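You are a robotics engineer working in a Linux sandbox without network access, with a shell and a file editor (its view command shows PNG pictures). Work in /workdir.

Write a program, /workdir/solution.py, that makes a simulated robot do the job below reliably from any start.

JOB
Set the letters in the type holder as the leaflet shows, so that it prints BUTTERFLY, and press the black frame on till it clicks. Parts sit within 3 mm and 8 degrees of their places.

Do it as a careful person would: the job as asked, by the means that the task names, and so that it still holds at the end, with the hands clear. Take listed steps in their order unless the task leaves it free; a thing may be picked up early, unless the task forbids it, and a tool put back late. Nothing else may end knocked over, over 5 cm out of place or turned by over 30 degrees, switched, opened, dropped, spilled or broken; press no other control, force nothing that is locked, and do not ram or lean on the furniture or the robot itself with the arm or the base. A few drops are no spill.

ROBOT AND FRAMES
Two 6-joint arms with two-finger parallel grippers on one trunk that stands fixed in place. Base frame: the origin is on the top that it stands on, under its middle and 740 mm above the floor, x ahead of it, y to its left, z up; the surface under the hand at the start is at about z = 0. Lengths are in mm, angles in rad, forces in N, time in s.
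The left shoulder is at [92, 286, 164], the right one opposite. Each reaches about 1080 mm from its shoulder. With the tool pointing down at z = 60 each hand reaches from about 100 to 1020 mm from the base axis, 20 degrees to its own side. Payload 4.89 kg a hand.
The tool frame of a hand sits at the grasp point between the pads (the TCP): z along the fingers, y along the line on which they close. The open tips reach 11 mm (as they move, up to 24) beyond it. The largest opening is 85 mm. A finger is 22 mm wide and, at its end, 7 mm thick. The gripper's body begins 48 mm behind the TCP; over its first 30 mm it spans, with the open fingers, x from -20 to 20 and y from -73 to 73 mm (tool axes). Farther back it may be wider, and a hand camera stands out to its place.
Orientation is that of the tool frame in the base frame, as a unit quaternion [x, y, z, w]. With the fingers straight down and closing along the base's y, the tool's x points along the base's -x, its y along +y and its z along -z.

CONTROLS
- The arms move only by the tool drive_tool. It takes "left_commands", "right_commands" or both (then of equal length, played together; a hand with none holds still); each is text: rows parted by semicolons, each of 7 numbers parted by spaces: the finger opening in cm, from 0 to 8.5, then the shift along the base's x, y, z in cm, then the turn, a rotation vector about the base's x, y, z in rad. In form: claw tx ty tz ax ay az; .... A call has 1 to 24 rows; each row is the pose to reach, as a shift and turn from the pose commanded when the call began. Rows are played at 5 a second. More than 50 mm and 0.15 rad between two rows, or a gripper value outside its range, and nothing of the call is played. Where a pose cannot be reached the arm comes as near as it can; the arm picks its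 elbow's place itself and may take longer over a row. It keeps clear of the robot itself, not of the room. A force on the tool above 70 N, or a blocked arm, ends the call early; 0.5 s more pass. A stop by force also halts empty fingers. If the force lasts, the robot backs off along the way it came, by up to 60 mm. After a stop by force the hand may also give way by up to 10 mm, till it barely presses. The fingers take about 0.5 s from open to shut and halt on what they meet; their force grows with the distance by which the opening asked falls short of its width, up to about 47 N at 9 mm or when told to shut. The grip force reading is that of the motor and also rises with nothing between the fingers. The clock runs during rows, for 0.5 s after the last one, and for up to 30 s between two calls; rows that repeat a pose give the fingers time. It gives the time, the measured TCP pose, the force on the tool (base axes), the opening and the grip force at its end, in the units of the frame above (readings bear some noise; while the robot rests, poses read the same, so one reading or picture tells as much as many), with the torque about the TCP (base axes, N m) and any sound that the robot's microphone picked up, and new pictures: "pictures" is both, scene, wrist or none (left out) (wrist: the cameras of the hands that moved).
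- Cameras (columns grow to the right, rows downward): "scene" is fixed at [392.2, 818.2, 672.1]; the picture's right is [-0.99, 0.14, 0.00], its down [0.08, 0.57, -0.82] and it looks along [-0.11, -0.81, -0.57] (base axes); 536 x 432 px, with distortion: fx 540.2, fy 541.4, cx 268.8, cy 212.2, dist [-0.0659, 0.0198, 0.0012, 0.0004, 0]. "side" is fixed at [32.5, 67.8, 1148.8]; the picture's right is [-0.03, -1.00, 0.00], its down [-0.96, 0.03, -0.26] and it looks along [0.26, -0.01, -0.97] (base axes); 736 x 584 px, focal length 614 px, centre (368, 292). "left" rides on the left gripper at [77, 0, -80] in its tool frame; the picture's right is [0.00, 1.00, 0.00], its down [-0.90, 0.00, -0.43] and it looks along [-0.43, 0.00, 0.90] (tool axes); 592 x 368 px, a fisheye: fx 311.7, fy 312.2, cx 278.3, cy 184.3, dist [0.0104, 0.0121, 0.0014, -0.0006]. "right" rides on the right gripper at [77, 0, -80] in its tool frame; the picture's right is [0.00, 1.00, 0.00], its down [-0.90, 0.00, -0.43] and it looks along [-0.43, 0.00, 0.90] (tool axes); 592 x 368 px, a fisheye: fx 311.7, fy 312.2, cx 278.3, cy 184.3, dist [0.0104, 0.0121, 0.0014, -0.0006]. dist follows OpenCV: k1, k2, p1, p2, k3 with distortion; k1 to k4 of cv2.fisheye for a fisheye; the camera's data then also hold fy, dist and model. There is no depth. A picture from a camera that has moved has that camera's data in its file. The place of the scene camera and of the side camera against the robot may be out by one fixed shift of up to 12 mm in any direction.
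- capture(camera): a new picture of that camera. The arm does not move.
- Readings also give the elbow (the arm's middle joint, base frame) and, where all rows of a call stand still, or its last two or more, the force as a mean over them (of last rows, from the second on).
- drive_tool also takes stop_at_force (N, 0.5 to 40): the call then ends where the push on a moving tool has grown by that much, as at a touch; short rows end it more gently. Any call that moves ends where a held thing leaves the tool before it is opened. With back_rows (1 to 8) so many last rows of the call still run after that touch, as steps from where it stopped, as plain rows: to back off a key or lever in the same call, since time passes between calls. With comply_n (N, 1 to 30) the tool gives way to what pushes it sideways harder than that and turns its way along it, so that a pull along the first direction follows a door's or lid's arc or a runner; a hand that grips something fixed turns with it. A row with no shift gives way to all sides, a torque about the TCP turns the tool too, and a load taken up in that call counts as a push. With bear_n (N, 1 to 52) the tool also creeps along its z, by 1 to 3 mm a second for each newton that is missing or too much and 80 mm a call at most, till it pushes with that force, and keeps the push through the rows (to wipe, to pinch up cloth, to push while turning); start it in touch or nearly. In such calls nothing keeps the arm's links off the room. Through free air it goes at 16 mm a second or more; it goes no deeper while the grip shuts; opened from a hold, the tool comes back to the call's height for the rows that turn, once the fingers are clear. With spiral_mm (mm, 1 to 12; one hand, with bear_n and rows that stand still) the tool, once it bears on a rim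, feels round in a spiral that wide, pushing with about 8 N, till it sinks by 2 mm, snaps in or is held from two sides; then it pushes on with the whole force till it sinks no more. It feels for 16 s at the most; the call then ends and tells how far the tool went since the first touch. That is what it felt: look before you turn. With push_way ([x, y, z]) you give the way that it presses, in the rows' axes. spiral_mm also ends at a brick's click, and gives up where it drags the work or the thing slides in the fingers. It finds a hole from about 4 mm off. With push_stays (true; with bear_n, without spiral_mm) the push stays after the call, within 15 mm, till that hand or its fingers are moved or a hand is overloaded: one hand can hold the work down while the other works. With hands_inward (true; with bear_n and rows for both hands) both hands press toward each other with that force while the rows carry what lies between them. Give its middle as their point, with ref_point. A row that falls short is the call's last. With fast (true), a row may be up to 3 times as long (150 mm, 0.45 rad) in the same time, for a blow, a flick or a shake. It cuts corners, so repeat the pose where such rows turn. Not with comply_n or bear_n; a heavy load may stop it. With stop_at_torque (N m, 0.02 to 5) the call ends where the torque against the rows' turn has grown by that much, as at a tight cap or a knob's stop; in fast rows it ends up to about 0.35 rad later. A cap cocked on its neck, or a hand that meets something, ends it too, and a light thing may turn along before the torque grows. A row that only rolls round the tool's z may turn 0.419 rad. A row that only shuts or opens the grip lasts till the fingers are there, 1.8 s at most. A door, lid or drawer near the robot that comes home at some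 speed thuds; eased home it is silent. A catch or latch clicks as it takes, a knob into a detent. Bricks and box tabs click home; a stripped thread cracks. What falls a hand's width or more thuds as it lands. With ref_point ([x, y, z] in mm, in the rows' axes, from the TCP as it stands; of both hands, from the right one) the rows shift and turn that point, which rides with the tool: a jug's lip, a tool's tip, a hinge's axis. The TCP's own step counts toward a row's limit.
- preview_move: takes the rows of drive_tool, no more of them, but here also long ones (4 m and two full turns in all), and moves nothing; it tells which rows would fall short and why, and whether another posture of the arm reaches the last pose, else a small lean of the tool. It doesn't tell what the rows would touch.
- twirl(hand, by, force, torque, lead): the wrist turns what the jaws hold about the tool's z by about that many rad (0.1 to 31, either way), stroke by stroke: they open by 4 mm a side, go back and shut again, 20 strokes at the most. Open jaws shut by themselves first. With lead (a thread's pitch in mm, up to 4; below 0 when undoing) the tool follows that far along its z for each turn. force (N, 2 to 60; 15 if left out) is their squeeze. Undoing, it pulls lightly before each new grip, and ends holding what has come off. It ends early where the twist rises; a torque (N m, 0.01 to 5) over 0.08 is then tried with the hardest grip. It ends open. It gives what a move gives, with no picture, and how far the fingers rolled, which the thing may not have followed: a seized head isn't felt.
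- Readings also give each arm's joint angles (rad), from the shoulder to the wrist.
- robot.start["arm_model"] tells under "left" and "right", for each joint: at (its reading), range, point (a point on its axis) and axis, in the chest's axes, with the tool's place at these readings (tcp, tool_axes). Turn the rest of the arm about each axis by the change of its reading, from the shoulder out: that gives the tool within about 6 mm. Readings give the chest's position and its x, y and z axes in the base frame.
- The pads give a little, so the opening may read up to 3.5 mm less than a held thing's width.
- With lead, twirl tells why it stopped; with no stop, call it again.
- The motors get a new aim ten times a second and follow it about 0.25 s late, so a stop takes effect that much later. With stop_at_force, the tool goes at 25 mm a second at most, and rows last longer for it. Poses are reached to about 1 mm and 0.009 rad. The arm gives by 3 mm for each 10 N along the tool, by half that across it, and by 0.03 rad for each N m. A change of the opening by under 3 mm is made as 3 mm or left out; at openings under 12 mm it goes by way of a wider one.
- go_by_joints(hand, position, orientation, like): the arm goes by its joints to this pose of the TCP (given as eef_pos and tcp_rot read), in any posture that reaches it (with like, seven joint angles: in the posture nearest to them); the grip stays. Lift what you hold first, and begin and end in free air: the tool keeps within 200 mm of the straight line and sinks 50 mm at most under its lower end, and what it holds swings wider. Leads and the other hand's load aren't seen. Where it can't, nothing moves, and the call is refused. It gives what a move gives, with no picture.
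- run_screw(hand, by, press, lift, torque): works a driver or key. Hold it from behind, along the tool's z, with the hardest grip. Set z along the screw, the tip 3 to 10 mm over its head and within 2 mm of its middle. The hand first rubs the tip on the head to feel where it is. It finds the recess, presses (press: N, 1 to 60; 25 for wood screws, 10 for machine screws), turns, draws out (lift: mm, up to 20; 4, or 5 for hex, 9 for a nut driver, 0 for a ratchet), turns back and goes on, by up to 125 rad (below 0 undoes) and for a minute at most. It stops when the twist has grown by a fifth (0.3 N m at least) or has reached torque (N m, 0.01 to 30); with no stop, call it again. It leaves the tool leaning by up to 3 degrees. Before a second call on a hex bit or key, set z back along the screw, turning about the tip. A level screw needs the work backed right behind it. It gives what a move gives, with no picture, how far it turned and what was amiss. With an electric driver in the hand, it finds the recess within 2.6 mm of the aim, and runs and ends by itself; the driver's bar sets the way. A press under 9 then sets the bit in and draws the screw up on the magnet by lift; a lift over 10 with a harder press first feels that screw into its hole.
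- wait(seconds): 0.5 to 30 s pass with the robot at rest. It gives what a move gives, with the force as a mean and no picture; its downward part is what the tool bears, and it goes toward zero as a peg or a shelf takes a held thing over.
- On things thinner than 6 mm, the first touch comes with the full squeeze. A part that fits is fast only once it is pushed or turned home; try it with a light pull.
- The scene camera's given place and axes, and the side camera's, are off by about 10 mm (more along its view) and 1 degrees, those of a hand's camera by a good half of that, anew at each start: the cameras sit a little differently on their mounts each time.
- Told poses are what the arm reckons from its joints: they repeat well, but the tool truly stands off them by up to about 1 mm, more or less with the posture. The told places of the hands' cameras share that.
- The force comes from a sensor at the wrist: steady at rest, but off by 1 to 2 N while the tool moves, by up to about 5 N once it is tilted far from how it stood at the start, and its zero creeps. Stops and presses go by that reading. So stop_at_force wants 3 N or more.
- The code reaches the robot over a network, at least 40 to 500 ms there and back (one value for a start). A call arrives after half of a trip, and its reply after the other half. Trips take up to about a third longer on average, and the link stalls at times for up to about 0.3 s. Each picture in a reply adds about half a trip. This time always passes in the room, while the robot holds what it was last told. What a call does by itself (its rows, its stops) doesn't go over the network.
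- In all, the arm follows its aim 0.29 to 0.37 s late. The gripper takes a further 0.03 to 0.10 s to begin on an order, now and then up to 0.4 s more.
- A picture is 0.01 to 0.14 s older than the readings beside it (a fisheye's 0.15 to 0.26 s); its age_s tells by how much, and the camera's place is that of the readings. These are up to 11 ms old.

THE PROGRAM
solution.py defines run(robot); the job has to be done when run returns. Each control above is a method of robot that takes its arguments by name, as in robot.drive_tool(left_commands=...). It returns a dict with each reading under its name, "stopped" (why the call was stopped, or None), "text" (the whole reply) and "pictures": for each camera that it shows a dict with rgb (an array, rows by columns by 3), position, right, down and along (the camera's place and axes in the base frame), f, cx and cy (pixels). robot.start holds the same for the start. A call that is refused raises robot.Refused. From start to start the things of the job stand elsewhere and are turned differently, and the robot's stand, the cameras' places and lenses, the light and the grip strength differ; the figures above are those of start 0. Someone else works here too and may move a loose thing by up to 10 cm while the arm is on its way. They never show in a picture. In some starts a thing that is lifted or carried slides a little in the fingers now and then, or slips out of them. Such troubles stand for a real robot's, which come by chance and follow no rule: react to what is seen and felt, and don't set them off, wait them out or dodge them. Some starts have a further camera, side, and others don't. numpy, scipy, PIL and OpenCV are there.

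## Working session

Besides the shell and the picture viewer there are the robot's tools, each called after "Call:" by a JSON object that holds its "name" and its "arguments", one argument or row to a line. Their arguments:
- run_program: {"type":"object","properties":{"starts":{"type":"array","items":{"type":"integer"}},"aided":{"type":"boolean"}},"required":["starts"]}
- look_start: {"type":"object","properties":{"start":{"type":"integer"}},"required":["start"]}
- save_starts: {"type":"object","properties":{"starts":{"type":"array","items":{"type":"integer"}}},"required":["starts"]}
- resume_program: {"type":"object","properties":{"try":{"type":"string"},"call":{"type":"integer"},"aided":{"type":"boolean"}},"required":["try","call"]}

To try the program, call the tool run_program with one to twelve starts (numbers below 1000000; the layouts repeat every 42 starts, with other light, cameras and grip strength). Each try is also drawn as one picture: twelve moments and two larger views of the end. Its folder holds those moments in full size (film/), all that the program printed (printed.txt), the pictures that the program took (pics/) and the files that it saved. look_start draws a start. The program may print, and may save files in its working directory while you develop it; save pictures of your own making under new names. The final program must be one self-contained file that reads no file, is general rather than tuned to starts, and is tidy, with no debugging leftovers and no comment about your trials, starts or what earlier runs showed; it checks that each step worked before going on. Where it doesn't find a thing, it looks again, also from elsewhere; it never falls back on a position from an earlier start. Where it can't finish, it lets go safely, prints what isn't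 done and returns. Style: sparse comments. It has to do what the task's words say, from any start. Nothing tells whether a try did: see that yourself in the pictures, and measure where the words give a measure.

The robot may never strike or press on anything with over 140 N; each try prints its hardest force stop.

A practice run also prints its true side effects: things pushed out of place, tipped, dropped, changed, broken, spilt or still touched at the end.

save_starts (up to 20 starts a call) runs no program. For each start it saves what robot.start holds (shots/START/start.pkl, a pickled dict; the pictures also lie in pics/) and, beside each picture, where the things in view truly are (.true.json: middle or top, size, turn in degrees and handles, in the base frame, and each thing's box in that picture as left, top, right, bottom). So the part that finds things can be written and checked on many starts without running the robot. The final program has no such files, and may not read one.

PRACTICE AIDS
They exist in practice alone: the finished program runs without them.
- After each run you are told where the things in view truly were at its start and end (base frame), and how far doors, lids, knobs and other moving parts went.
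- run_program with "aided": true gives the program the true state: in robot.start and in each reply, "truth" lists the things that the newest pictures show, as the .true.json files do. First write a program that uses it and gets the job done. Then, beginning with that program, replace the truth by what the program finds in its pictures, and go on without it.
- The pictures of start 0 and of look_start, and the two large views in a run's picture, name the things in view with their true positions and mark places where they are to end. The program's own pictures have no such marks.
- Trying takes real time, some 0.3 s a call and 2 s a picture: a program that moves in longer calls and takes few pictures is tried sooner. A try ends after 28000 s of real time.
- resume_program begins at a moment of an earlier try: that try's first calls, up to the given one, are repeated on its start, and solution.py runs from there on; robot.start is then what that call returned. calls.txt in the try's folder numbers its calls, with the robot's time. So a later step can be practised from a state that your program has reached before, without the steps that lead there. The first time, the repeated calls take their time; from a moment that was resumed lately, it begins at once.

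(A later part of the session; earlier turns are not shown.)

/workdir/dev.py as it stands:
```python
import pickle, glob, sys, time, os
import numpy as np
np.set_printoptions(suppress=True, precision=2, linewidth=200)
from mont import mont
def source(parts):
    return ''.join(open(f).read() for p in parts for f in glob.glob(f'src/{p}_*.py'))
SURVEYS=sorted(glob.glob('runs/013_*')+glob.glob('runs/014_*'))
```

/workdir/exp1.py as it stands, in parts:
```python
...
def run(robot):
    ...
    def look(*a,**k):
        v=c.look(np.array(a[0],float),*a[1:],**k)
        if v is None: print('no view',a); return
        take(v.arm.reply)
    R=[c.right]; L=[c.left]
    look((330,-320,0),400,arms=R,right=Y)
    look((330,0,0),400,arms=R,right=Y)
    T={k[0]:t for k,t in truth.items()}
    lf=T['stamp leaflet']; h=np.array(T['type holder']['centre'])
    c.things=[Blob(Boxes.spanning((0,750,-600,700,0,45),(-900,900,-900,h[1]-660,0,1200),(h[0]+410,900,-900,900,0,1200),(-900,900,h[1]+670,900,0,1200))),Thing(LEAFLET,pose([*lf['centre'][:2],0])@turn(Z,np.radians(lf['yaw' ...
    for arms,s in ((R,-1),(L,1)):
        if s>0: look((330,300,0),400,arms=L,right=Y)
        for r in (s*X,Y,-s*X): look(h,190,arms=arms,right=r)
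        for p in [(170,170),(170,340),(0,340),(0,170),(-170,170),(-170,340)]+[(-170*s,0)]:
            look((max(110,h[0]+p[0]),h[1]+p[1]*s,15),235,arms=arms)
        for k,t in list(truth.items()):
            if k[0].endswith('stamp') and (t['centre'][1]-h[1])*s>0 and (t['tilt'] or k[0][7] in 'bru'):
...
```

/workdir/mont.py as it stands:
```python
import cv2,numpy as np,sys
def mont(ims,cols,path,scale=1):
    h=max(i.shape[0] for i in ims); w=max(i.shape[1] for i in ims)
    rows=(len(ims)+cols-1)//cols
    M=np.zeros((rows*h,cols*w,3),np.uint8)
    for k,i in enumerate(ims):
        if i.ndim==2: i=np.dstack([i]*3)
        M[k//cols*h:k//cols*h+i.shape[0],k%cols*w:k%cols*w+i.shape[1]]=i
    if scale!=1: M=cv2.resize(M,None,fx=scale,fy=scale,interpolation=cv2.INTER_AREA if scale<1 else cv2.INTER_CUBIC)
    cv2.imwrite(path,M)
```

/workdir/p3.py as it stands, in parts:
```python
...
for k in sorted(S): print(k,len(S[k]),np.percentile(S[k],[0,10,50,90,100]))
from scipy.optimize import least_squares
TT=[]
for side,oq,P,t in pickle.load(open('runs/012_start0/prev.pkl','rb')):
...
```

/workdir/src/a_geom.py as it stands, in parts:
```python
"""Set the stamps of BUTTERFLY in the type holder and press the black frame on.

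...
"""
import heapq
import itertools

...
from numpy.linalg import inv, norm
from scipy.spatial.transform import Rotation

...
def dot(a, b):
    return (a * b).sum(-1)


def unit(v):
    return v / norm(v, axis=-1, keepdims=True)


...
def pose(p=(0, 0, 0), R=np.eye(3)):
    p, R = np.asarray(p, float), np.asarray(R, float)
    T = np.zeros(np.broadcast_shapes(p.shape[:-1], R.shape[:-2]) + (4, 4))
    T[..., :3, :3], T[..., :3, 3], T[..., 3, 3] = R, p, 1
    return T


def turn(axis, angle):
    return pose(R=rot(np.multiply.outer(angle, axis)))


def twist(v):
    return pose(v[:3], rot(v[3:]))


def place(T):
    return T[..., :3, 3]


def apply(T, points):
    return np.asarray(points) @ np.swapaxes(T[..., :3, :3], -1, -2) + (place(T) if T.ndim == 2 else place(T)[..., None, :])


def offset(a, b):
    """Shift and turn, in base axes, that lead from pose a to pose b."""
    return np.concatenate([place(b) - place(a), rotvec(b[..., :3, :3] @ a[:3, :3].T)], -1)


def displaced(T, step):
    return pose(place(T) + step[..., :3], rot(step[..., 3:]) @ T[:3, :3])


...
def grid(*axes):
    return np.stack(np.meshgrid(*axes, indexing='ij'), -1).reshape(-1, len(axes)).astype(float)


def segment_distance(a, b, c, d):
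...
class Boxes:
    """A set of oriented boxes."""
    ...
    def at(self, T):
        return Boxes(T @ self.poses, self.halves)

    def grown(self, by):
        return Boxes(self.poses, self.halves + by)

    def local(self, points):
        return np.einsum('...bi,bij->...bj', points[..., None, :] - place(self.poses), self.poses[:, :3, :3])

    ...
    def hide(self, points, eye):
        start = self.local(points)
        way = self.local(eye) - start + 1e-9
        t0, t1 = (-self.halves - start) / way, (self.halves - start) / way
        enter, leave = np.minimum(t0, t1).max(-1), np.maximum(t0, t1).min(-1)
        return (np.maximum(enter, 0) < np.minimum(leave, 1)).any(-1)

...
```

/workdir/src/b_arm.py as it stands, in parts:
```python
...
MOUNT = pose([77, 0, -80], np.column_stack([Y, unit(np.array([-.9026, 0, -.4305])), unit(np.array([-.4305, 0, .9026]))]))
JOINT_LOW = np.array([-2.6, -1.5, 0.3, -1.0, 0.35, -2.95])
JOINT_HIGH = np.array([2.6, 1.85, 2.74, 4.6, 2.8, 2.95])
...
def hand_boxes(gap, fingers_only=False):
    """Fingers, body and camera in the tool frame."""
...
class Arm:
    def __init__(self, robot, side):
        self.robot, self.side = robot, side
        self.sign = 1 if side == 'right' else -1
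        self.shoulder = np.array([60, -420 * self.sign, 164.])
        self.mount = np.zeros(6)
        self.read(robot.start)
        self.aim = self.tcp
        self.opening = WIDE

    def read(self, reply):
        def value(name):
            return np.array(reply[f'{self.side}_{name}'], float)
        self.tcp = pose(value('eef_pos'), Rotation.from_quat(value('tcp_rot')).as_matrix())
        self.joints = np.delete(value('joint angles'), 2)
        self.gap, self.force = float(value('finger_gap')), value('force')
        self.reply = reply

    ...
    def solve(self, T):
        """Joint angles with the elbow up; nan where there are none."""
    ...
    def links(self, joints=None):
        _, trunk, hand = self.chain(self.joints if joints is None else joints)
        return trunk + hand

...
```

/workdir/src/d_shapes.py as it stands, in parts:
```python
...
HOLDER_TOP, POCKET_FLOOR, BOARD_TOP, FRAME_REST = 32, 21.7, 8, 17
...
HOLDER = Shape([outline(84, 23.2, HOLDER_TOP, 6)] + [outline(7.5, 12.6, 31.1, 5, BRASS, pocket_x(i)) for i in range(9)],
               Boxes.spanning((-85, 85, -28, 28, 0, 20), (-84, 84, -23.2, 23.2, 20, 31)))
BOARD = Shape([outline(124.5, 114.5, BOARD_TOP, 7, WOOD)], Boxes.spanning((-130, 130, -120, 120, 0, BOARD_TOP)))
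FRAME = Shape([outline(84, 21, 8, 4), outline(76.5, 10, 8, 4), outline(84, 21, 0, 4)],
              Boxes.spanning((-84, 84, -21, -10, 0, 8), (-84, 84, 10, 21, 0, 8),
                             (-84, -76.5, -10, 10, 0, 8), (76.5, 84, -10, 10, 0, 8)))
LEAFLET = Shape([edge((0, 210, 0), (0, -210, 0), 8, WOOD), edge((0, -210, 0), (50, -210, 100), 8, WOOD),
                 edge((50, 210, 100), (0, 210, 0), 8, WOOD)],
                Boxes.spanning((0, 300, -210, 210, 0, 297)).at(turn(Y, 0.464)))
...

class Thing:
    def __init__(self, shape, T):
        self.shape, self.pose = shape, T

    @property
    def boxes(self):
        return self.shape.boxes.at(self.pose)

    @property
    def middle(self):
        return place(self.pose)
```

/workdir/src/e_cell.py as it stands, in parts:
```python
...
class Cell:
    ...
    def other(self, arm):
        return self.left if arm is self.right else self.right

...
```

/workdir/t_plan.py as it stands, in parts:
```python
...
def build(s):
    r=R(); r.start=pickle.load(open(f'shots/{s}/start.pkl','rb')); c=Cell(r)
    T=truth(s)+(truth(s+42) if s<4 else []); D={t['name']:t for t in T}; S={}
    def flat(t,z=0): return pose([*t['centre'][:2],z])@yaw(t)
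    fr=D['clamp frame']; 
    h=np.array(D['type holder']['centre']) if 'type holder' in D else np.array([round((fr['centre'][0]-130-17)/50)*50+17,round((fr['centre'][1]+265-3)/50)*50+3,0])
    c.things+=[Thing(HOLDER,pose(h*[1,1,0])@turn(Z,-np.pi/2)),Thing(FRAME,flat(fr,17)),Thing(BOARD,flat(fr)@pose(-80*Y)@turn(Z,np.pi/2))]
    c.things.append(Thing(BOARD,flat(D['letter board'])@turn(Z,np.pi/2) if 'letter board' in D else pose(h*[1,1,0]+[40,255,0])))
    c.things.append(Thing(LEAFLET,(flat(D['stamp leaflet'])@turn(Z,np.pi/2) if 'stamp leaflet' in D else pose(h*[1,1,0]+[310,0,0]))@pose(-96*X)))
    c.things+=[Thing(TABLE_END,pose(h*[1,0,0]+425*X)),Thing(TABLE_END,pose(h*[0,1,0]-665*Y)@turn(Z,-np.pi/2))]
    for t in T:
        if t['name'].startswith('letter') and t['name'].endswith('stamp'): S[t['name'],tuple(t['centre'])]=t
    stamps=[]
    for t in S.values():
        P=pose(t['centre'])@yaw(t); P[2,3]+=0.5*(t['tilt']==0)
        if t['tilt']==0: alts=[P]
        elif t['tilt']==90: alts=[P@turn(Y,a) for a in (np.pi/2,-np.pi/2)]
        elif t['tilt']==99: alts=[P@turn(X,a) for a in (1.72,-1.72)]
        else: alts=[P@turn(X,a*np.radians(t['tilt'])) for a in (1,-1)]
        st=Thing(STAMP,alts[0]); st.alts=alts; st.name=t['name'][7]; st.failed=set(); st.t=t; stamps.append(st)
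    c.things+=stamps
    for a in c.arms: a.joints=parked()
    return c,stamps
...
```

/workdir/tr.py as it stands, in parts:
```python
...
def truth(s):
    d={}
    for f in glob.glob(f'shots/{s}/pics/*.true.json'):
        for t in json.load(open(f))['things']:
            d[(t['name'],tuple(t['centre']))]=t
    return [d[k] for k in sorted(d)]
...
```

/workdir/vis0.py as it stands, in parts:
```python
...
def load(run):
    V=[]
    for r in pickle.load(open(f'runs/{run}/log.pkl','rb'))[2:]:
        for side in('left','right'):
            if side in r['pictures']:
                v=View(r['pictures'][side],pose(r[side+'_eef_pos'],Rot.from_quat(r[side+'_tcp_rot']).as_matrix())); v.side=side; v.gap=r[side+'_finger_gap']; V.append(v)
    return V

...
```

View /workdir/v/a.png

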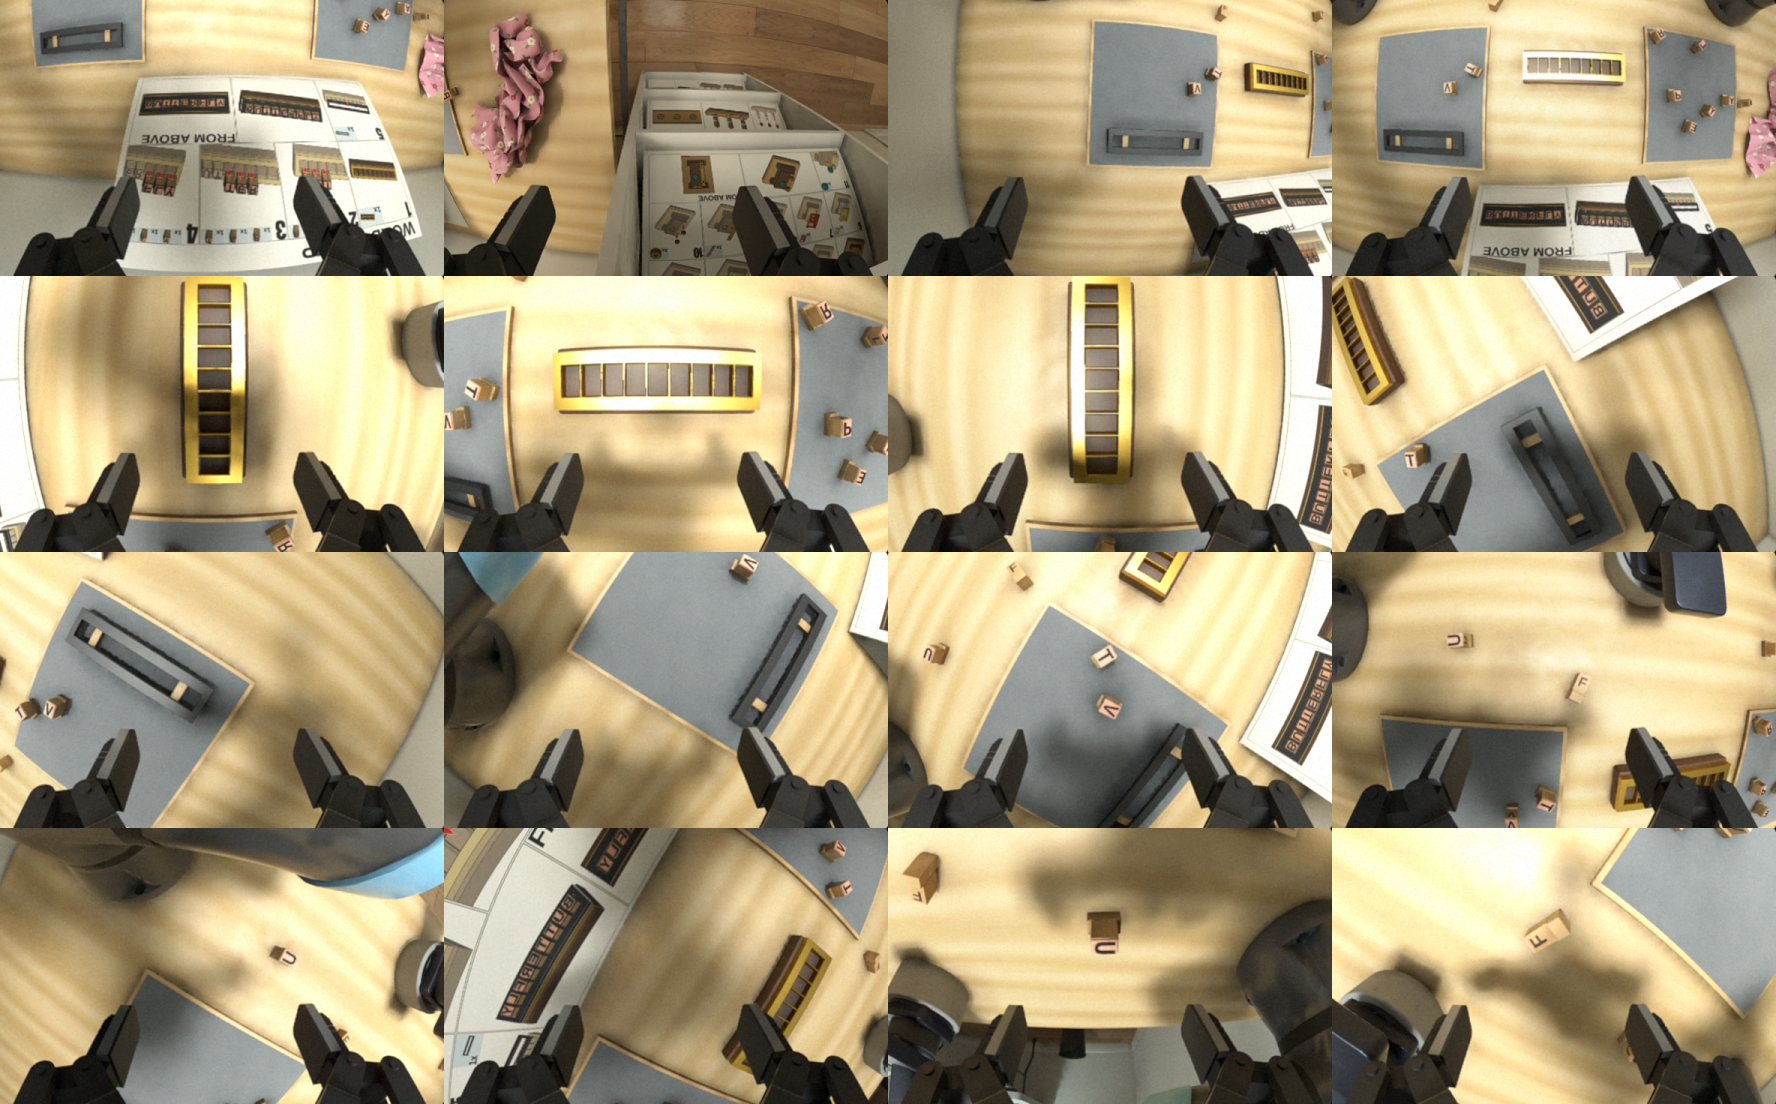

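```bash
cd /workdir && cat > src/c_view.py <<'EOF'
# ---------------------------------------------------------------- pictures

BINS = 12


def sample(image, uv):
    flat = uv.reshape(-1, 2).astype(np.float32)
    padded = np.resize(flat, (-(-max(len(flat), 1) // 1024), 1024, 2))
    values = cv2.remap(image, padded, None, cv2.INTER_CUBIC, borderMode=cv2.BORDER_REPLICATE)
    return values.reshape(-1, *image.shape[2:])[:len(flat)].reshape(uv.shape[:-1] + image.shape[2:])


def blur(image, sigma):
    return cv2.GaussianBlur(image, (0, 0), sigma)


def disc(radius):
    return cv2.getStructuringElement(cv2.MORPH_ELLIPSE, (2 * radius + 1, 2 * radius + 1))


class View:
    """A picture of a hand camera, with the capsules of the robot's links as they stood."""

    def __init__(self, arm, picture, links):
        self.arm, self.lens, self.links = arm, picture, links
        axes = Rotation.from_matrix(np.column_stack([picture['right'], picture['down'], picture['along']])).as_matrix()
        self.tool = pose(place(arm.tcp), axes @ MOUNT[:3, :3].T)
        self.fingers = hand_boxes(arm.gap, True).at(self.tool)
        self.rgb = picture['rgb']
        self.size = np.array(self.rgb.shape[1::-1])
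        self.focal, self.centre = np.array([picture['f'], picture['fy']]), np.array([picture['cx'], picture['cy']])

    @property
    def camera(self):
        return self.tool @ MOUNT @ self.arm.mount

    @property
    def eye(self):
        return place(self.camera)

    @property
    def tone(self):
        return self.filtered()[0]

    def bend(self, angle):
        return angle * np.polyval([*self.lens['dist'][::-1], 1], angle ** 2)

    def pixels(self, local):
        radius = norm(local[..., :2], axis=-1, keepdims=True) + 1e-9
        return self.centre + self.focal * local[..., :2] / radius * self.bend(np.arctan2(radius, local[..., 2:]))

    def project(self, points):
        camera = self.camera
        return self.pixels((points - place(camera)) @ camera[:3, :3])

    def rays(self, uv):
        flat = (uv - self.centre) / self.focal
        radius = norm(flat, axis=-1, keepdims=True) + 1e-9
        angles = np.linspace(0, 1.5, 300)
        angle = np.interp(radius, self.bend(angles), angles)
        return np.concatenate([flat / radius * np.sin(angle), np.cos(angle)], -1) @ self.camera[:3, :3].T

    def ground(self, uv, height):
        """Where the rays of these pixels meet a level."""
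        rays = self.rays(uv)
        return self.eye + rays * (height - self.eye[2]) / np.minimum(rays[..., 2:], -0.05)

    def shows(self, points, boxes=Boxes(), margin=4):
        """Whether the points are in the picture, and behind neither the robot nor the boxes."""
        uv, eye = self.project(points), self.eye
        seen = ((uv > margin) & (uv < self.size - 1 - margin)).all(-1)
        seen[seen] = ~(self.fingers.grown(1) + boxes).hide(points[seen], eye)
        for a, b, radius in self.links:
            seen[seen] = segment_distance(a, b, eye, points[seen]) > radius - 12
        return seen

    @functools.lru_cache(maxsize=48)
    def filtered(self):
        """Tones with even noise; the strength, from 0 to 1, and the direction of sharp edges."""
        tone = blur(np.sqrt(self.rgb.astype(np.float32) + 8), 0.6)
        dy, dx = np.gradient(blur(tone, 0.6), axis=(0, 1))
        xx, xy, yy = (blur(dot(a, b), 0.7) for a, b in ((dx, dx), (dx, dy), (dy, dy)))
        slope = np.sqrt(np.hypot(xx - yy, 2 * xy))
        sharp = slope - 0.8 * cv2.morphologyEx(slope, cv2.MORPH_OPEN, disc(4))
        sharp = np.maximum(sharp - 1.5 * np.median(sharp), 0)
        ridge = np.clip(4 * slope / (cv2.dilate(slope, disc(1)) + 1e-6) - 3, 0, 1)
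        return tone, ridge * sharp / (sharp + 0.12), np.arctan2(2 * xy, xx - yy) / 2

    @functools.lru_cache(maxsize=12)
    def evidence(self, reach):
        """For each direction of an edge's normal, how much speaks for such an edge within reach of each pixel."""
        _, strength, direction = self.filtered()
        maps = np.array([strength * np.maximum(np.cos(2 * (direction - i * np.pi / BINS)), 0) ** 3 for i in range(BINS)])
        maps = np.array([blur(cv2.dilate(m, disc(reach - 1)), 0.4 * reach + 0.3) for m in maps])
        return np.pad(maps - 0.7 * maps.mean(0), ((0, 0), (1, 1), (1, 1)))

    def trace(self, points, directions):
        """Pixels of edge points and the edges' normals, which point to their right."""
        uv = self.project(points)
        along = unit(self.project(points + 0.1 * directions) - uv + 1e-9)
        return uv, along[..., ::-1] * [-1, 1]

    def find_edges(self, uv, normals, colours, reach):
        """Distance along each normal to the edge nearby, and how far it can be trusted."""
        steps = np.arange(-reach - 1, reach + 1.01, 0.25)
        profiles = sample(self.tone, uv[:, None] + steps[:, None] * normals[:, None])
        change, steps = profiles[:, 4:] - profiles[:, :-4], steps[2:-2]
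        slope = np.where(colours.any(1)[:, None], dot(change, colours[:, None]), norm(change, axis=2))
        before, here, after = slope[:, :-2], slope[:, 1:-1], slope[:, 2:]
        peaks = np.where((here >= before) & (here > after), np.maximum(here, 0), 0)
        pick = np.arange(len(uv)), np.argmax(np.sqrt(peaks) * np.exp(-0.5 * (steps[1:-1] / reach) ** 2), 1)
        shift = (before - after)[pick] / np.minimum((before - 2 * here + after)[pick], -1e-6) / 8
        return steps[1:-1][pick[1]] + np.clip(shift, -0.25, 0.25), np.clip((peaks[pick] - 0.15) / 0.6, 0, 1)


EOF
cat > src/g_fit.py <<'EOF'
# ---------------------------------------------------------------- fitting models to pictures

def visible_edges(shape, T, view, boxes=Boxes()):
    """Points, directions and colours of those edge points that the view shows of a shape at pose T."""
    points, directions = apply(T, shape.edges[:, :3]), shape.edges[:, 3:6] @ T[:3, :3].T
    seen = view.shows(points, shape.boxes.grown(-0.25).at(T) + boxes)
    return points[seen], directions[seen], shape.edges[seen, 6:]


def search(shape, poses, shifts, views, reach):
    """How well the edges show, for each pose moved by each of the shifts. The shifts have to be small."""
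    total, count = np.zeros((len(poses), len(shifts))), np.zeros(len(poses))
    middle = place(poses).mean(0)
    for view in views:
        points, directions = apply(poses, shape.edges[:, :3]), shape.edges[:, 3:6] @ np.swapaxes(poses[:, :3, :3], 1, 2)
        eyes = apply(inv(poses), view.eye[None])
        seen = view.shows(points) & ~shape.boxes.grown(-0.25).hide(shape.edges[None, :, :3], eyes)
        uv, normals = view.trace(points, directions)
        maps = view.evidence(reach)
        bins = np.round(np.arctan2(normals[..., 1], normals[..., 0]) * BINS / np.pi).astype(int) % BINS
        moves = (view.project(middle + shifts) - view.project(middle)).astype(np.float32)
        for i in np.flatnonzero(seen.any(1)):
            u, v = (np.clip(uv[i, seen[i], k, None].astype(np.float32) + moves[:, k] + 1.5, 0, view.size[k] + 1).astype(int)
                    for k in (0, 1))
            total[i] += maps[bins[i, seen[i], None], v, u].sum(0)
        count += seen.sum(1)
    return total / (count[:, None] + 0.15 * len(shape.edges))


def sweep(shape, rests, positions, view, reach=3):
    """The best pose of a shape in one view, among the resting poses carried to each of the positions."""
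    maps, edges = view.evidence(reach), shape.edges[::1 + len(shape.edges) // 130]
    scores = []
    for rest in rests:
        uv, normals = view.trace(apply(rest, edges[:, :3]) + positions[:, None], edges[:, 3:6] @ rest[:3, :3].T)
        bins = np.round(np.arctan2(normals[..., 1], normals[..., 0]) * BINS / np.pi).astype(int) % BINS
        u, v = np.moveaxis(np.clip(uv + 1.5, 0, view.size + 1).astype(int), -1, 0)
        scores.append(maps[bins, v, u].mean(1))
    i, j = np.unravel_index(np.argmax(scores), np.shape(scores))
    return pose(positions[j]) @ rests[i], scores[i][j]


def fit(things, views, reaches, boxes=Boxes(), arms=()):
    """Move the things, and the camera mounts of the given arms, until the models' edges lie on the pictures'.

    Each thing is drawn to its expected pose as firmly as its slack says. Tells the share of edge points that match.
    """
    slack = np.concatenate([thing.slack for thing in things] + [MOUNT_SLACK] * len(arms))
    for reach in reaches:
        rows, misses, trust = [], [], []
        for (i, thing), view in itertools.product(enumerate(things), views):
            points, directions, colours = visible_edges(thing.shape, thing.pose, view, boxes)
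            uv, normals = view.trace(points, directions)
            miss, weight = view.find_edges(uv, normals, colours, reach)
            slope = 100 * dot(view.project(points[:, None] + 0.01 * np.eye(3)) - uv[:, None], normals[:, None])
            row = np.zeros((len(points), len(slack) // 6, 6))
            row[:, i] = np.hstack([slope, np.cross(points - thing.middle, slope)])
            if view.arm in arms:
                axes = view.camera[:3, :3]
                row[:, len(things) + arms.index(view.arm)] = -np.hstack([slope @ axes, np.cross(points - view.eye, slope) @ axes])
            rows.append(row.reshape(-1, len(slack)))
            misses.append(miss)
            trust.append(weight)
        rows, misses, trust = np.vstack(rows), np.concatenate(misses), np.concatenate(trust)
        pull = np.concatenate([offset(thing.pose, thing.expected) for thing in things] + [-offset(pose(), arm.mount) for arm in arms])
        left = misses
        for scale in np.maximum(0.8, reach / np.linspace(1.2, 4, 6)):
            weighted = rows.T * trust / (1 + (left / scale) ** 2) ** 2
            step = np.linalg.solve(weighted @ rows + np.diag(slack ** -2), weighted @ misses + pull / slack ** 2)
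            left = misses - rows @ step
        steps = step.reshape(-1, 6)
        for thing, step in zip(things, steps):
            thing.pose = displaced(thing.pose, step)
        for arm, step in zip(arms, steps[len(things):]):
            arm.mount = arm.mount @ twist(step)
    return (trust * np.exp(-left ** 2)).sum() / (len(trust) + 10)


EOF
python3 - <<'EOF'
import re
p='/workdir/src/a_geom.py'; s=open(p).read()
s=s.replace("import heapq\n","import functools\nimport heapq\n"); open(p,'w').write(s)
p='/workdir/src/b_arm.py'; s=open(p).read()
s=s.replace("self.mount = np.zeros(6)","self.mount = pose()")
s=s.replace("JOINT_LOW =","MOUNT_SLACK = np.repeat([6, 0.015], 3)\nJOINT_LOW =",1); open(p,'w').write(s)
p='/workdir/src/d_shapes.py'; s=open(p).read()
s=s.replace("""    def __init__(self, shape, T):
        self.shape, self.pose = shape, T
""","""    def __init__(self, shape, T, slack=LEVEL):
        self.shape, self.pose, self.expected, self.slack = shape, T, T, slack
""")
s=s.replace("class Thing:","LEVEL = np.array([30, 30, 0.1, 0.001, 0.001, 0.5])\n\n\nclass Thing:")
open(p,'w').write(s)
EOF
cat >> dev.py <<'EOF'
class FakeRobot:
    def __init__(s,start): s.start=start
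def replay(G,run,upto=None):
    """Cell with the views of a logged run."""
    log=pickle.load(open(run+'/log.pkl','rb'))
    c=G['Cell'](FakeRobot(log[0][2]))
    for i,(n,k,r) in enumerate(log[1:upto],1):
        if 'left_eef_pos' in r:
            for a in c.arms: a.read(r)
        for a in c.arms:
            p=(r.get('pictures') or {}).get(a.side)
            if p is not None:
                v=G['View'](a,p,G['POLE']+a.links()[:5]+c.other(a).links()); v.call=i; c.views.append(v)
    return c
def truths(run):
    T={}
    for t in pickle.load(open(run+'/truth.pkl','rb')): T.setdefault(t['name'],[]).append(t)
    return T
import cv2
def draw(v,uv,s=2,col=(0,0,255),im=None,r=8):
    if im is None: im=cv2.resize(v.rgb[:,:,::-1],None,fx=s,fy=s,interpolation=cv2.INTER_CUBIC)
    for p in uv: cv2.circle(im,tuple(np.round(((p+.5)*s-.5)*8).astype(int).tolist()),r,col,-1,cv2.LINE_AA,3)
    return im
EOF
cat > t1.py <<'EOF'
from dev import *
exec(source('abcdeg'))
ims=[]
for run,i in ((0,1),(0,9),(4,8),(7,10),(9,3),(11,9)):
    c=replay(globals(),SURVEYS[run]); v=c.views[i]
    t=time.time(); _,s,d=v.filtered(); e=v.evidence(3); print(time.time()-t, e.max())
    ims+=[v.rgb[:,:,::-1],(255*s).astype(np.uint8)]
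mont(ims,4,'v/a.png',0.8)
EOF
python3 t1.py
```

```text
0.09170985221862793 0.7885792
0.0834512710571289 0.7848705
0.0808866024017334 0.78771305
0.07355785369873047 0.7718998
0.06600475311279297 0.7954377
0.08135581016540527 0.78725916
```

View /workdir/v/a.png

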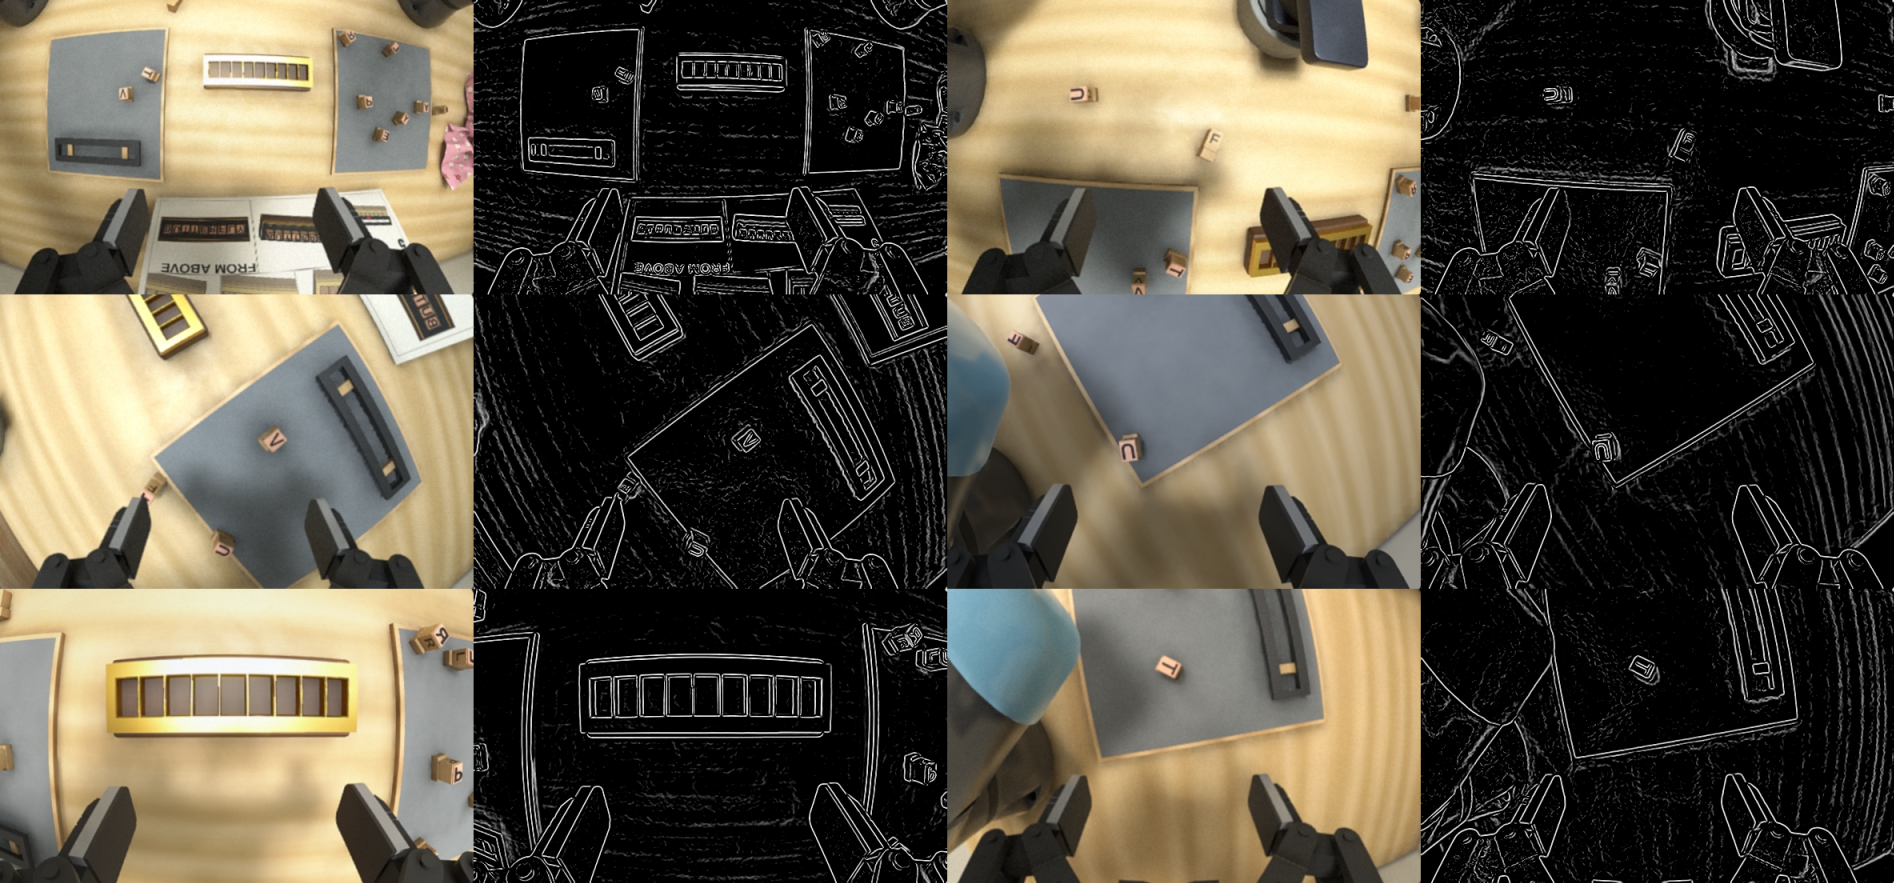

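```bash
cd /workdir && cat > src/h_scene.py <<'EOF'
# ---------------------------------------------------------------- finding the large things

def locate(shape, around, spread, swing, view, step=5, boxes=Boxes()):
    """Find a level thing within so many mm and rad of a pose. Tells how well it matches, too."""
    size = np.ptp(shape.edges[:, :2], axis=0).max()
    positions = place(around) + grid(*(np.arange(-(s // step), s // step + 1) * step for s in spread), [0])
    angles = np.linspace(-swing, swing, 2 * int(swing * size / step / 2.5) + 1)
    T, _ = sweep(shape, turn(Z, angles) @ pose(R=around[:3, :3]), positions, view)
    thing = Thing(shape, T, LEVEL + [0, 0, 8 * (not view.arm.calibrated), 0, 0, 0])
    return thing, fit([thing], [view], (4, 3, 2, 2), boxes)


def calibrate(arm, things, views, sightings):
    """Work out how the camera sits on the hand, from where the first of the things seemed to be in each view."""
    thing, points = things[0], things[0].shape.edges[::5, :3]
    seen = [view.project(apply(T, points)) for view, T in zip(views, sightings)]
    start = thing.pose

    def misses(v):
        arm.mount, thing.pose = twist(v[:6]), displaced(start, v[6:])
        return np.concatenate([(view.project(apply(thing.pose, points)) - uv).ravel() / 4 for view, uv in zip(views, seen)]
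                              + [v[:6] / MOUNT_SLACK, offset(thing.pose, thing.expected) / thing.slack])

    misses(least_squares(misses, np.zeros(12), x_scale=np.tile(MOUNT_SLACK, 2)).x)
    arm.calibrated = True


EOF
python3 - <<'EOF'
p='/workdir/src/a_geom.py'; s=open(p).read()
s=s.replace("from scipy.spatial","from scipy.optimize import least_squares\nfrom scipy.spatial"); open(p,'w').write(s)
p='/workdir/src/b_arm.py'; s=open(p).read()
s=s.replace("self.mount = pose()","self.mount, self.calibrated = pose(), False"); open(p,'w').write(s)
EOF
cat > t2.py <<'EOF'
from dev import *
exec(source('abcdegh'))
def tp(t,dz=0): return pose([*t['centre'][:2],dz])@turn(Z,np.radians(t['yaw']))
def err(th,T): o=offset(T,th.pose); o[5]=(o[5]+np.pi/2)%np.pi-np.pi/2; return np.r_[o[:3],np.degrees(o[5])].round(1)
ACROSS=turn(Z,-np.pi/2)
for run in SURVEYS[int(sys.argv[1])::2]:
    c=replay(globals(),run); T=truths(run); V=c.views; t0=time.time()
    print(run)
    H=tp(T['type holder'][0])
    h,s=locate(HOLDER,pose([270,-20,0])@ACROSS,(120,160),0.3,V[1]); print(' holder',err(h,H),round(s,2),round(time.time()-t0,1))
    h=Thing(HOLDER,pose(-h.middle[2]*Z)@h.pose)
    for arm in (c.right,c.left):
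        W=[v for v in V if v.arm is arm]; ov=W[0]; W=W[2:5] if arm is c.right else W[1:4]
        S=[locate(HOLDER,h.pose,(24,24),0.06,v,2) for v in W]
        if arm is c.left: h.expected=h.pose
        calibrate(arm,[h],W,[s[0].pose for s in S])
        m0=offset(pose(),arm.mount)
        s=fit([h],W,(3,2,1.5),arms=[arm])
        print(' ',arm.side,np.array([s[1] for s in S]),m0*[1,1,1,1e3,1e3,1e3],offset(pose(),arm.mount)*[1,1,1,1e3,1e3,1e3],round(s,2),err(h,H))
        b,s=locate(BOARD,pose(h.middle+[50,-245*arm.sign,0])@ACROSS,(70,70),0.35,ov,6)
        tb=T['type board' if arm is c.right else 'letter board'][0]
        print('    board',err(b,tp(tb)@turn(Z,0)),round(s,2),round(time.time()-t0,1))
        if arm is c.right:
            f,s=locate(FRAME,pose(b.middle+[70,-20,FRAME_REST])@ACROSS,(110,110),0.5,ov); print('    frame',err(f,tp(T['clamp frame'][0],17)),round(s,2),round(time.time()-t0,1))
            lf=T['stamp leaflet'][0]
            l,s=locate(LEAFLET,pose(h.middle+[200,0,0]),(70,120),0.25,V[1],6); print('    leaflet',err(l,tp(lf)@turn(Z,np.pi/2)@pose(-96*X)),round(s,2),l.middle-h.middle,round(time.time()-t0,1))
EOF
(python3 t2.py 0 > v/o0.txt 2>&1 &) ; python3 t2.py 1 > v/o1.txt 2>&1; sleep 3; cat v/o0.txt v/o1.txt
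```

```text
runs/013_start43
 holder [-5.8  2.6 -2.9  0. ] 0.85 0.9
  right [0.72 0.76 0.68] [-3.55  3.09 -2.66 -2.52 -2.17 -0.32] [ -3.66  -0.01  -2.96 -19.43  -1.68  -0.6 ] 0.76 [ 0.1 -0.  -0.   0.1]
    board [-7.   8.1 -0.  -0.3] 0.28 1.5
    frame [ 0.8 -4.3  0.   0.5] 0.59 2.2
    leaflet [ 1.5 -1.7  0.   0.1] 0.27 [206.39  38.68   0.  ] 2.4
  left [0.32 0.27 0.28] [ -1.76  -1.39   0.38 -65.71  55.6    1.55] [  8.     6.2   -0.26 -26.94   0.67  -0.01] 0.21 [ 4.5  7.8 -0.   0.2]
    board [27.  -2.9 -0.   0.3] 0.29 3.0
runs/013_start49
 holder [2.2 2.9 4.3 0.1] 0.82 0.8
  right [0.68 0.67 0.68] [-3.6  -2.76  1.71  0.44 -2.08 -0.31] [ -3.58  -5.     1.39 -11.6   -2.36  -0.51] 0.69 [-0.2 -0.2  0.   0.1]
    board [ 10.6 -11.5   0.    0.2] 0.27 1.5
    frame [ 0.8 -1.3 -0.   0.1] 0.75 2.1
    leaflet [ 1.5 -0.9  0.  -0.2] 0.3 [210.63 -47.35   0.  ] 2.3
  left [0.68 0.73 0.73] [-0.67 -1.61  3.15  2.44 -2.14 -0.46] [ 0.49 -2.22  3.04 -0.73 -8.66 -2.46] 0.72 [ 0.   0.1  0.  -0.1]
    board [  9.6 -11.2   0.   -0.5] 0.18 3.0
runs/014_start55
 holder [ 9.3  3.5 -7.8 -0.4] 0.8 0.8
  right [0.77 0.77 0.76] [ -2.92  -6.07 -10.4    5.2   -2.    -0.25] [ -2.98  -6.05 -10.66   5.17  -1.8    0.03] 0.79 [ 0.1 -0.1 -0.  -0.5]
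    board [ -7.7 -13.5  -0.   -0.5] 0.24 1.5
    frame [ 0.3 -3.5 -0.  -0.5] 0.71 2.0
    leaflet [ 1.2 30.  -0.  -0.7] 0.25 [215.04  30.04  -0.  ] 2.2
  left [0.75 0.71 0.64] [-0.46  3.17 -5.72  0.31 -4.41 -0.43] [  1.76   2.51  -6.22  -3.53 -15.88  -2.69] 0.69 [ 0.6 -1.  -0.  -0. ]
    board [  9.2 -14.1  -0.    0.1] 0.34 2.9
runs/014_start63
 holder [-4.7 -8.3  7.4 -0.7] 0.83 0.8
  right [0.74 0.75 0.72] [ 4.45  2.27  4.05 -1.87  6.93  0.9 ] [ 2.84  2.05  4.11 -3.25 15.75  2.14] 0.75 [ 0.2  0.1  0.  -0.8]
    board [-10.2 -12.1   0.   -1. ] 0.27 1.4
    frame [-0.4 -2.2  0.  -0.9] 0.6 1.9
    leaflet [ 0.4 42.1  0.  -0.8] 0.19 [214.22  42.05  -0.  ] 2.2
  left [0.71 0.75 0.74] [-1.79  0.02  1.1   0.91  1.44  0.39] [-4.06 -0.3   1.2  -0.83 13.8   2.39] 0.75 [ 0.8 -0.4  0.   0.1]
    board [-9.7 11.2  0.  -0.2] 0.3 2.8
runs/014_start65
 holder [-1.2  0.2  1.6  0.4] 0.89 0.7
  right [0.67 0.66 0.66] [-1.57  1.06  1.51 -3.    2.15  0.36] [-1.73 -0.29  1.3  -9.9   2.55  0.52] 0.68 [-1.  -0.1  0.   0.6]
    board [ -7.2 -12.    0.    0.5] 0.27 1.2
    frame [ 1.3 -6.2 -0.   0.8] 0.58 1.7
    leaflet [2.5 1.4 0.  0.5] 0.26 [217.46   1.53   0.01] 1.9
  left [0.68 0.7  0.71] [-0.51 -2.63 -1.57  2.01  0.45  0.03] [-1.12 -4.76 -1.89 -9.44  3.67  0.49] 0.71 [ 0.1 -0.  -0.  -0.3]
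    board [-7.2 -8.  -0.   0.4] 0.32 2.4
runs/014_start77
 holder [-0.8 -1.5  2.5  0. ] 0.77 0.7
  right [0.8  0.77 0.76] [ 2.93  0.39  5.99 -0.97  2.23  0.29] [ 4.83  1.35  6.18  4.56 -8.57 -1.99] 0.81 [-0.1  0.   0.  -0. ]
    board [-10.7   9.2   0.   -0.1] 0.28 1.2
    frame [-0.5  0.9  0.  -0.4] 0.42 1.7
    leaflet [ 1.4 19.7  0.  -0.3] 0.21 [212.49  65.98   0.  ] 1.9
  left [0.69 0.78 0.7 ] [ 2.48 -2.48  9.47 -0.13  3.12  0.4 ] [ 1.45 -3.59  9.48 -6.16  9.11  1.07] 0.75 [ 0.5  0.4  0.  -0.3]
    board [-10.7  10.8   0.   -0. ] 0.34 2.4
runs/013_start45
 holder [-7.6 -1.4 -2.5 -0.8] 0.81 0.9
  right [0.7  0.74 0.69] [ 1.68  4.48 -3.66 -2.94 -0.25 -0.03] [ 2.65  3.84 -3.9  -6.51 -5.35 -0.26] 0.74 [-0.1  0.1 -0.  -0.9]
    board [-11.2 -11.9  -0.   -1.1] 0.28 1.6
    frame [-1.1 -4.   0.  -0.9] 0.62 2.2
    leaflet [-1.1 -4.6 -0.  -0.9] 0.25 [215.99 -12.95   0.  ] 2.4
  left [0.69 0.74 0.7 ] [ 2.89  1.99 -5.13 -1.85  4.1   0.76] [ 2.04  1.6  -5.37 -4.    8.37  1.88] 0.73 [ 0.2  0.3 -0.   0. ]
    board [-8.3 -9.5 -0.   0.4] 0.31 3.1
runs/013_start52
 holder [ 4.  -5.1  7.9 -0.5] 0.81 0.9
  right [0.71 0.75 0.78] [ 6.76 -4.19  6.06  2.02  1.99  0.31] [  9.23  -4.86   6.26  -1.54 -11.91  -1.45] 0.77 [ 0.   0.3  0.  -0.6]
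    board [ -7.3 -12.2   0.   -0.6] 0.31 1.6
    frame [ 1.4 -2.6  0.  -0.4] 0.68 2.2
    leaflet [  1.7 -29.    0.   -1. ] 0.21 [217.65 -36.    -0.  ] 2.4
  left [0.69 0.7  0.69] [ 4.53 -3.46 -0.6   1.91  2.62  0.44] [ 5.25 -4.09 -0.67 -1.42 -1.33  0.19] 0.72 [ 0.2 -0.1  0.   0.6]
    board [12.   9.5  0.   0.4] 0.39 3.0
runs/014_start61
 holder [ 4.6  6.9 -5.9 -0. ] 0.73 0.8
  right [0.7  0.75 0.74] [-5.42 -2.39 -5.37  2.48 -2.79 -0.26] [-5.93 -1.92 -5.31  4.97 -0.11  0.19] 0.74 [-0.3  0.3 -0.   0.1]
    board [-8.3 11.5 -0.   0.1] 0.3 1.4
    frame [ 0.2  1.2 -0.  -0. ] 0.56 2.0
    leaflet [ 0.5  1.6  0.  -0.1] 0.27 [214.84   1.23   0.  ] 2.2
  left [0.69 0.7  0.65] [-2.68  2.77 10.09 -1.58 -3.11 -0.39] [-2.82  2.07 10.22 -5.44 -2.04 -0.35] 0.7 [-0.1 -0.   0.   0.5]
    board [ -8.7 -10.1   0.    0.9] 0.31 2.9
runs/014_start64
 holder [-8.  -2.5  9.4 -0.1] 0.85 0.8
  right [0.73 0.7  0.67] [ 1.38  3.5   9.76 -6.09 -1.32  0.1 ] [  2.3    1.88   9.62 -14.65  -6.73  -0.38] 0.7 [-0.5 -0.2  0.  -0.2]
    board [-9.5  6.2  0.  -0.5] 0.29 1.4
    frame [ 0.8 -3.4  0.  -0.2] 0.65 2.0
    leaflet [ 2.9 -2.5  0.   0. ] 0.26 [217.39  -2.26   0.  ] 2.2
  left [0.72 0.77 0.75] [ 0.52  3.09 -0.05 -3.27  0.55  0.14] [ -0.12   1.56  -0.29 -11.52   4.06   0.76] 0.78 [-0.3  0.   0.  -0.4]
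    board [-9.   7.3  0.  -1. ] 0.33 2.8
runs/014_start73
 holder [-6.1  7.3 21.1  0.5] 0.82 0.7
  right [0.24 0.25 0.25] [-13.78   9.92   5.48  54.1   51.3    3.01] [-4.54  1.01  3.62  0.8  -0.16  0.02] 0.21 [  0.2 -12.    0.    0.1]
    board [-22.    0.4   0.   -0.1] 0.23 1.3
    frame [-3.6  7.4  0.  -0. ] 0.54 1.9
    leaflet [ 2.3 12.7  0.   0.2] 0.2 [216.01  24.71  -0.  ] 2.1
  left [0.67 0.71 0.68] [ 2.59  2.74 -5.38 -3.51  1.53  0.16] [  2.38   0.65  -5.64 -14.14   2.74   0.21] 0.71 [-0.2  0.3 -0.  -0.1]
    board [11.9 -8.9 -0.  -0.6] 0.34 2.6
runs/014_start82
 holder [-2.3  1.  -8.9  0.4] 0.78 0.8
  right [0.75 0.76 0.76] [ 0.21  2.97 -9.23 -1.82  0.12  0.  ] [ 0.56  2.05 -9.56 -6.66 -1.72 -0.48] 0.77 [ 0.4  0.5 -0.   0.5]
    board [-8.4 -9.8 -0.   0.7] 0.27 1.3
    frame [ 0.2  1.7 -0.   0.1] 0.49 1.8
    leaflet [ 0.  25.2 -0.   0.6] 0.21 [206.7   42.02   0.  ] 2.0
  left [0.71 0.78 0.72] [ 0.77  7.87  2.85 -6.04 -3.78 -0.64] [  2.25   5.61   2.73 -18.15 -11.68  -2.79] 0.76 [ 0.2 -0.6 -0.   0.7]
    board [ 14.  -12.2  -0.    0.8] 0.32 2.5
```

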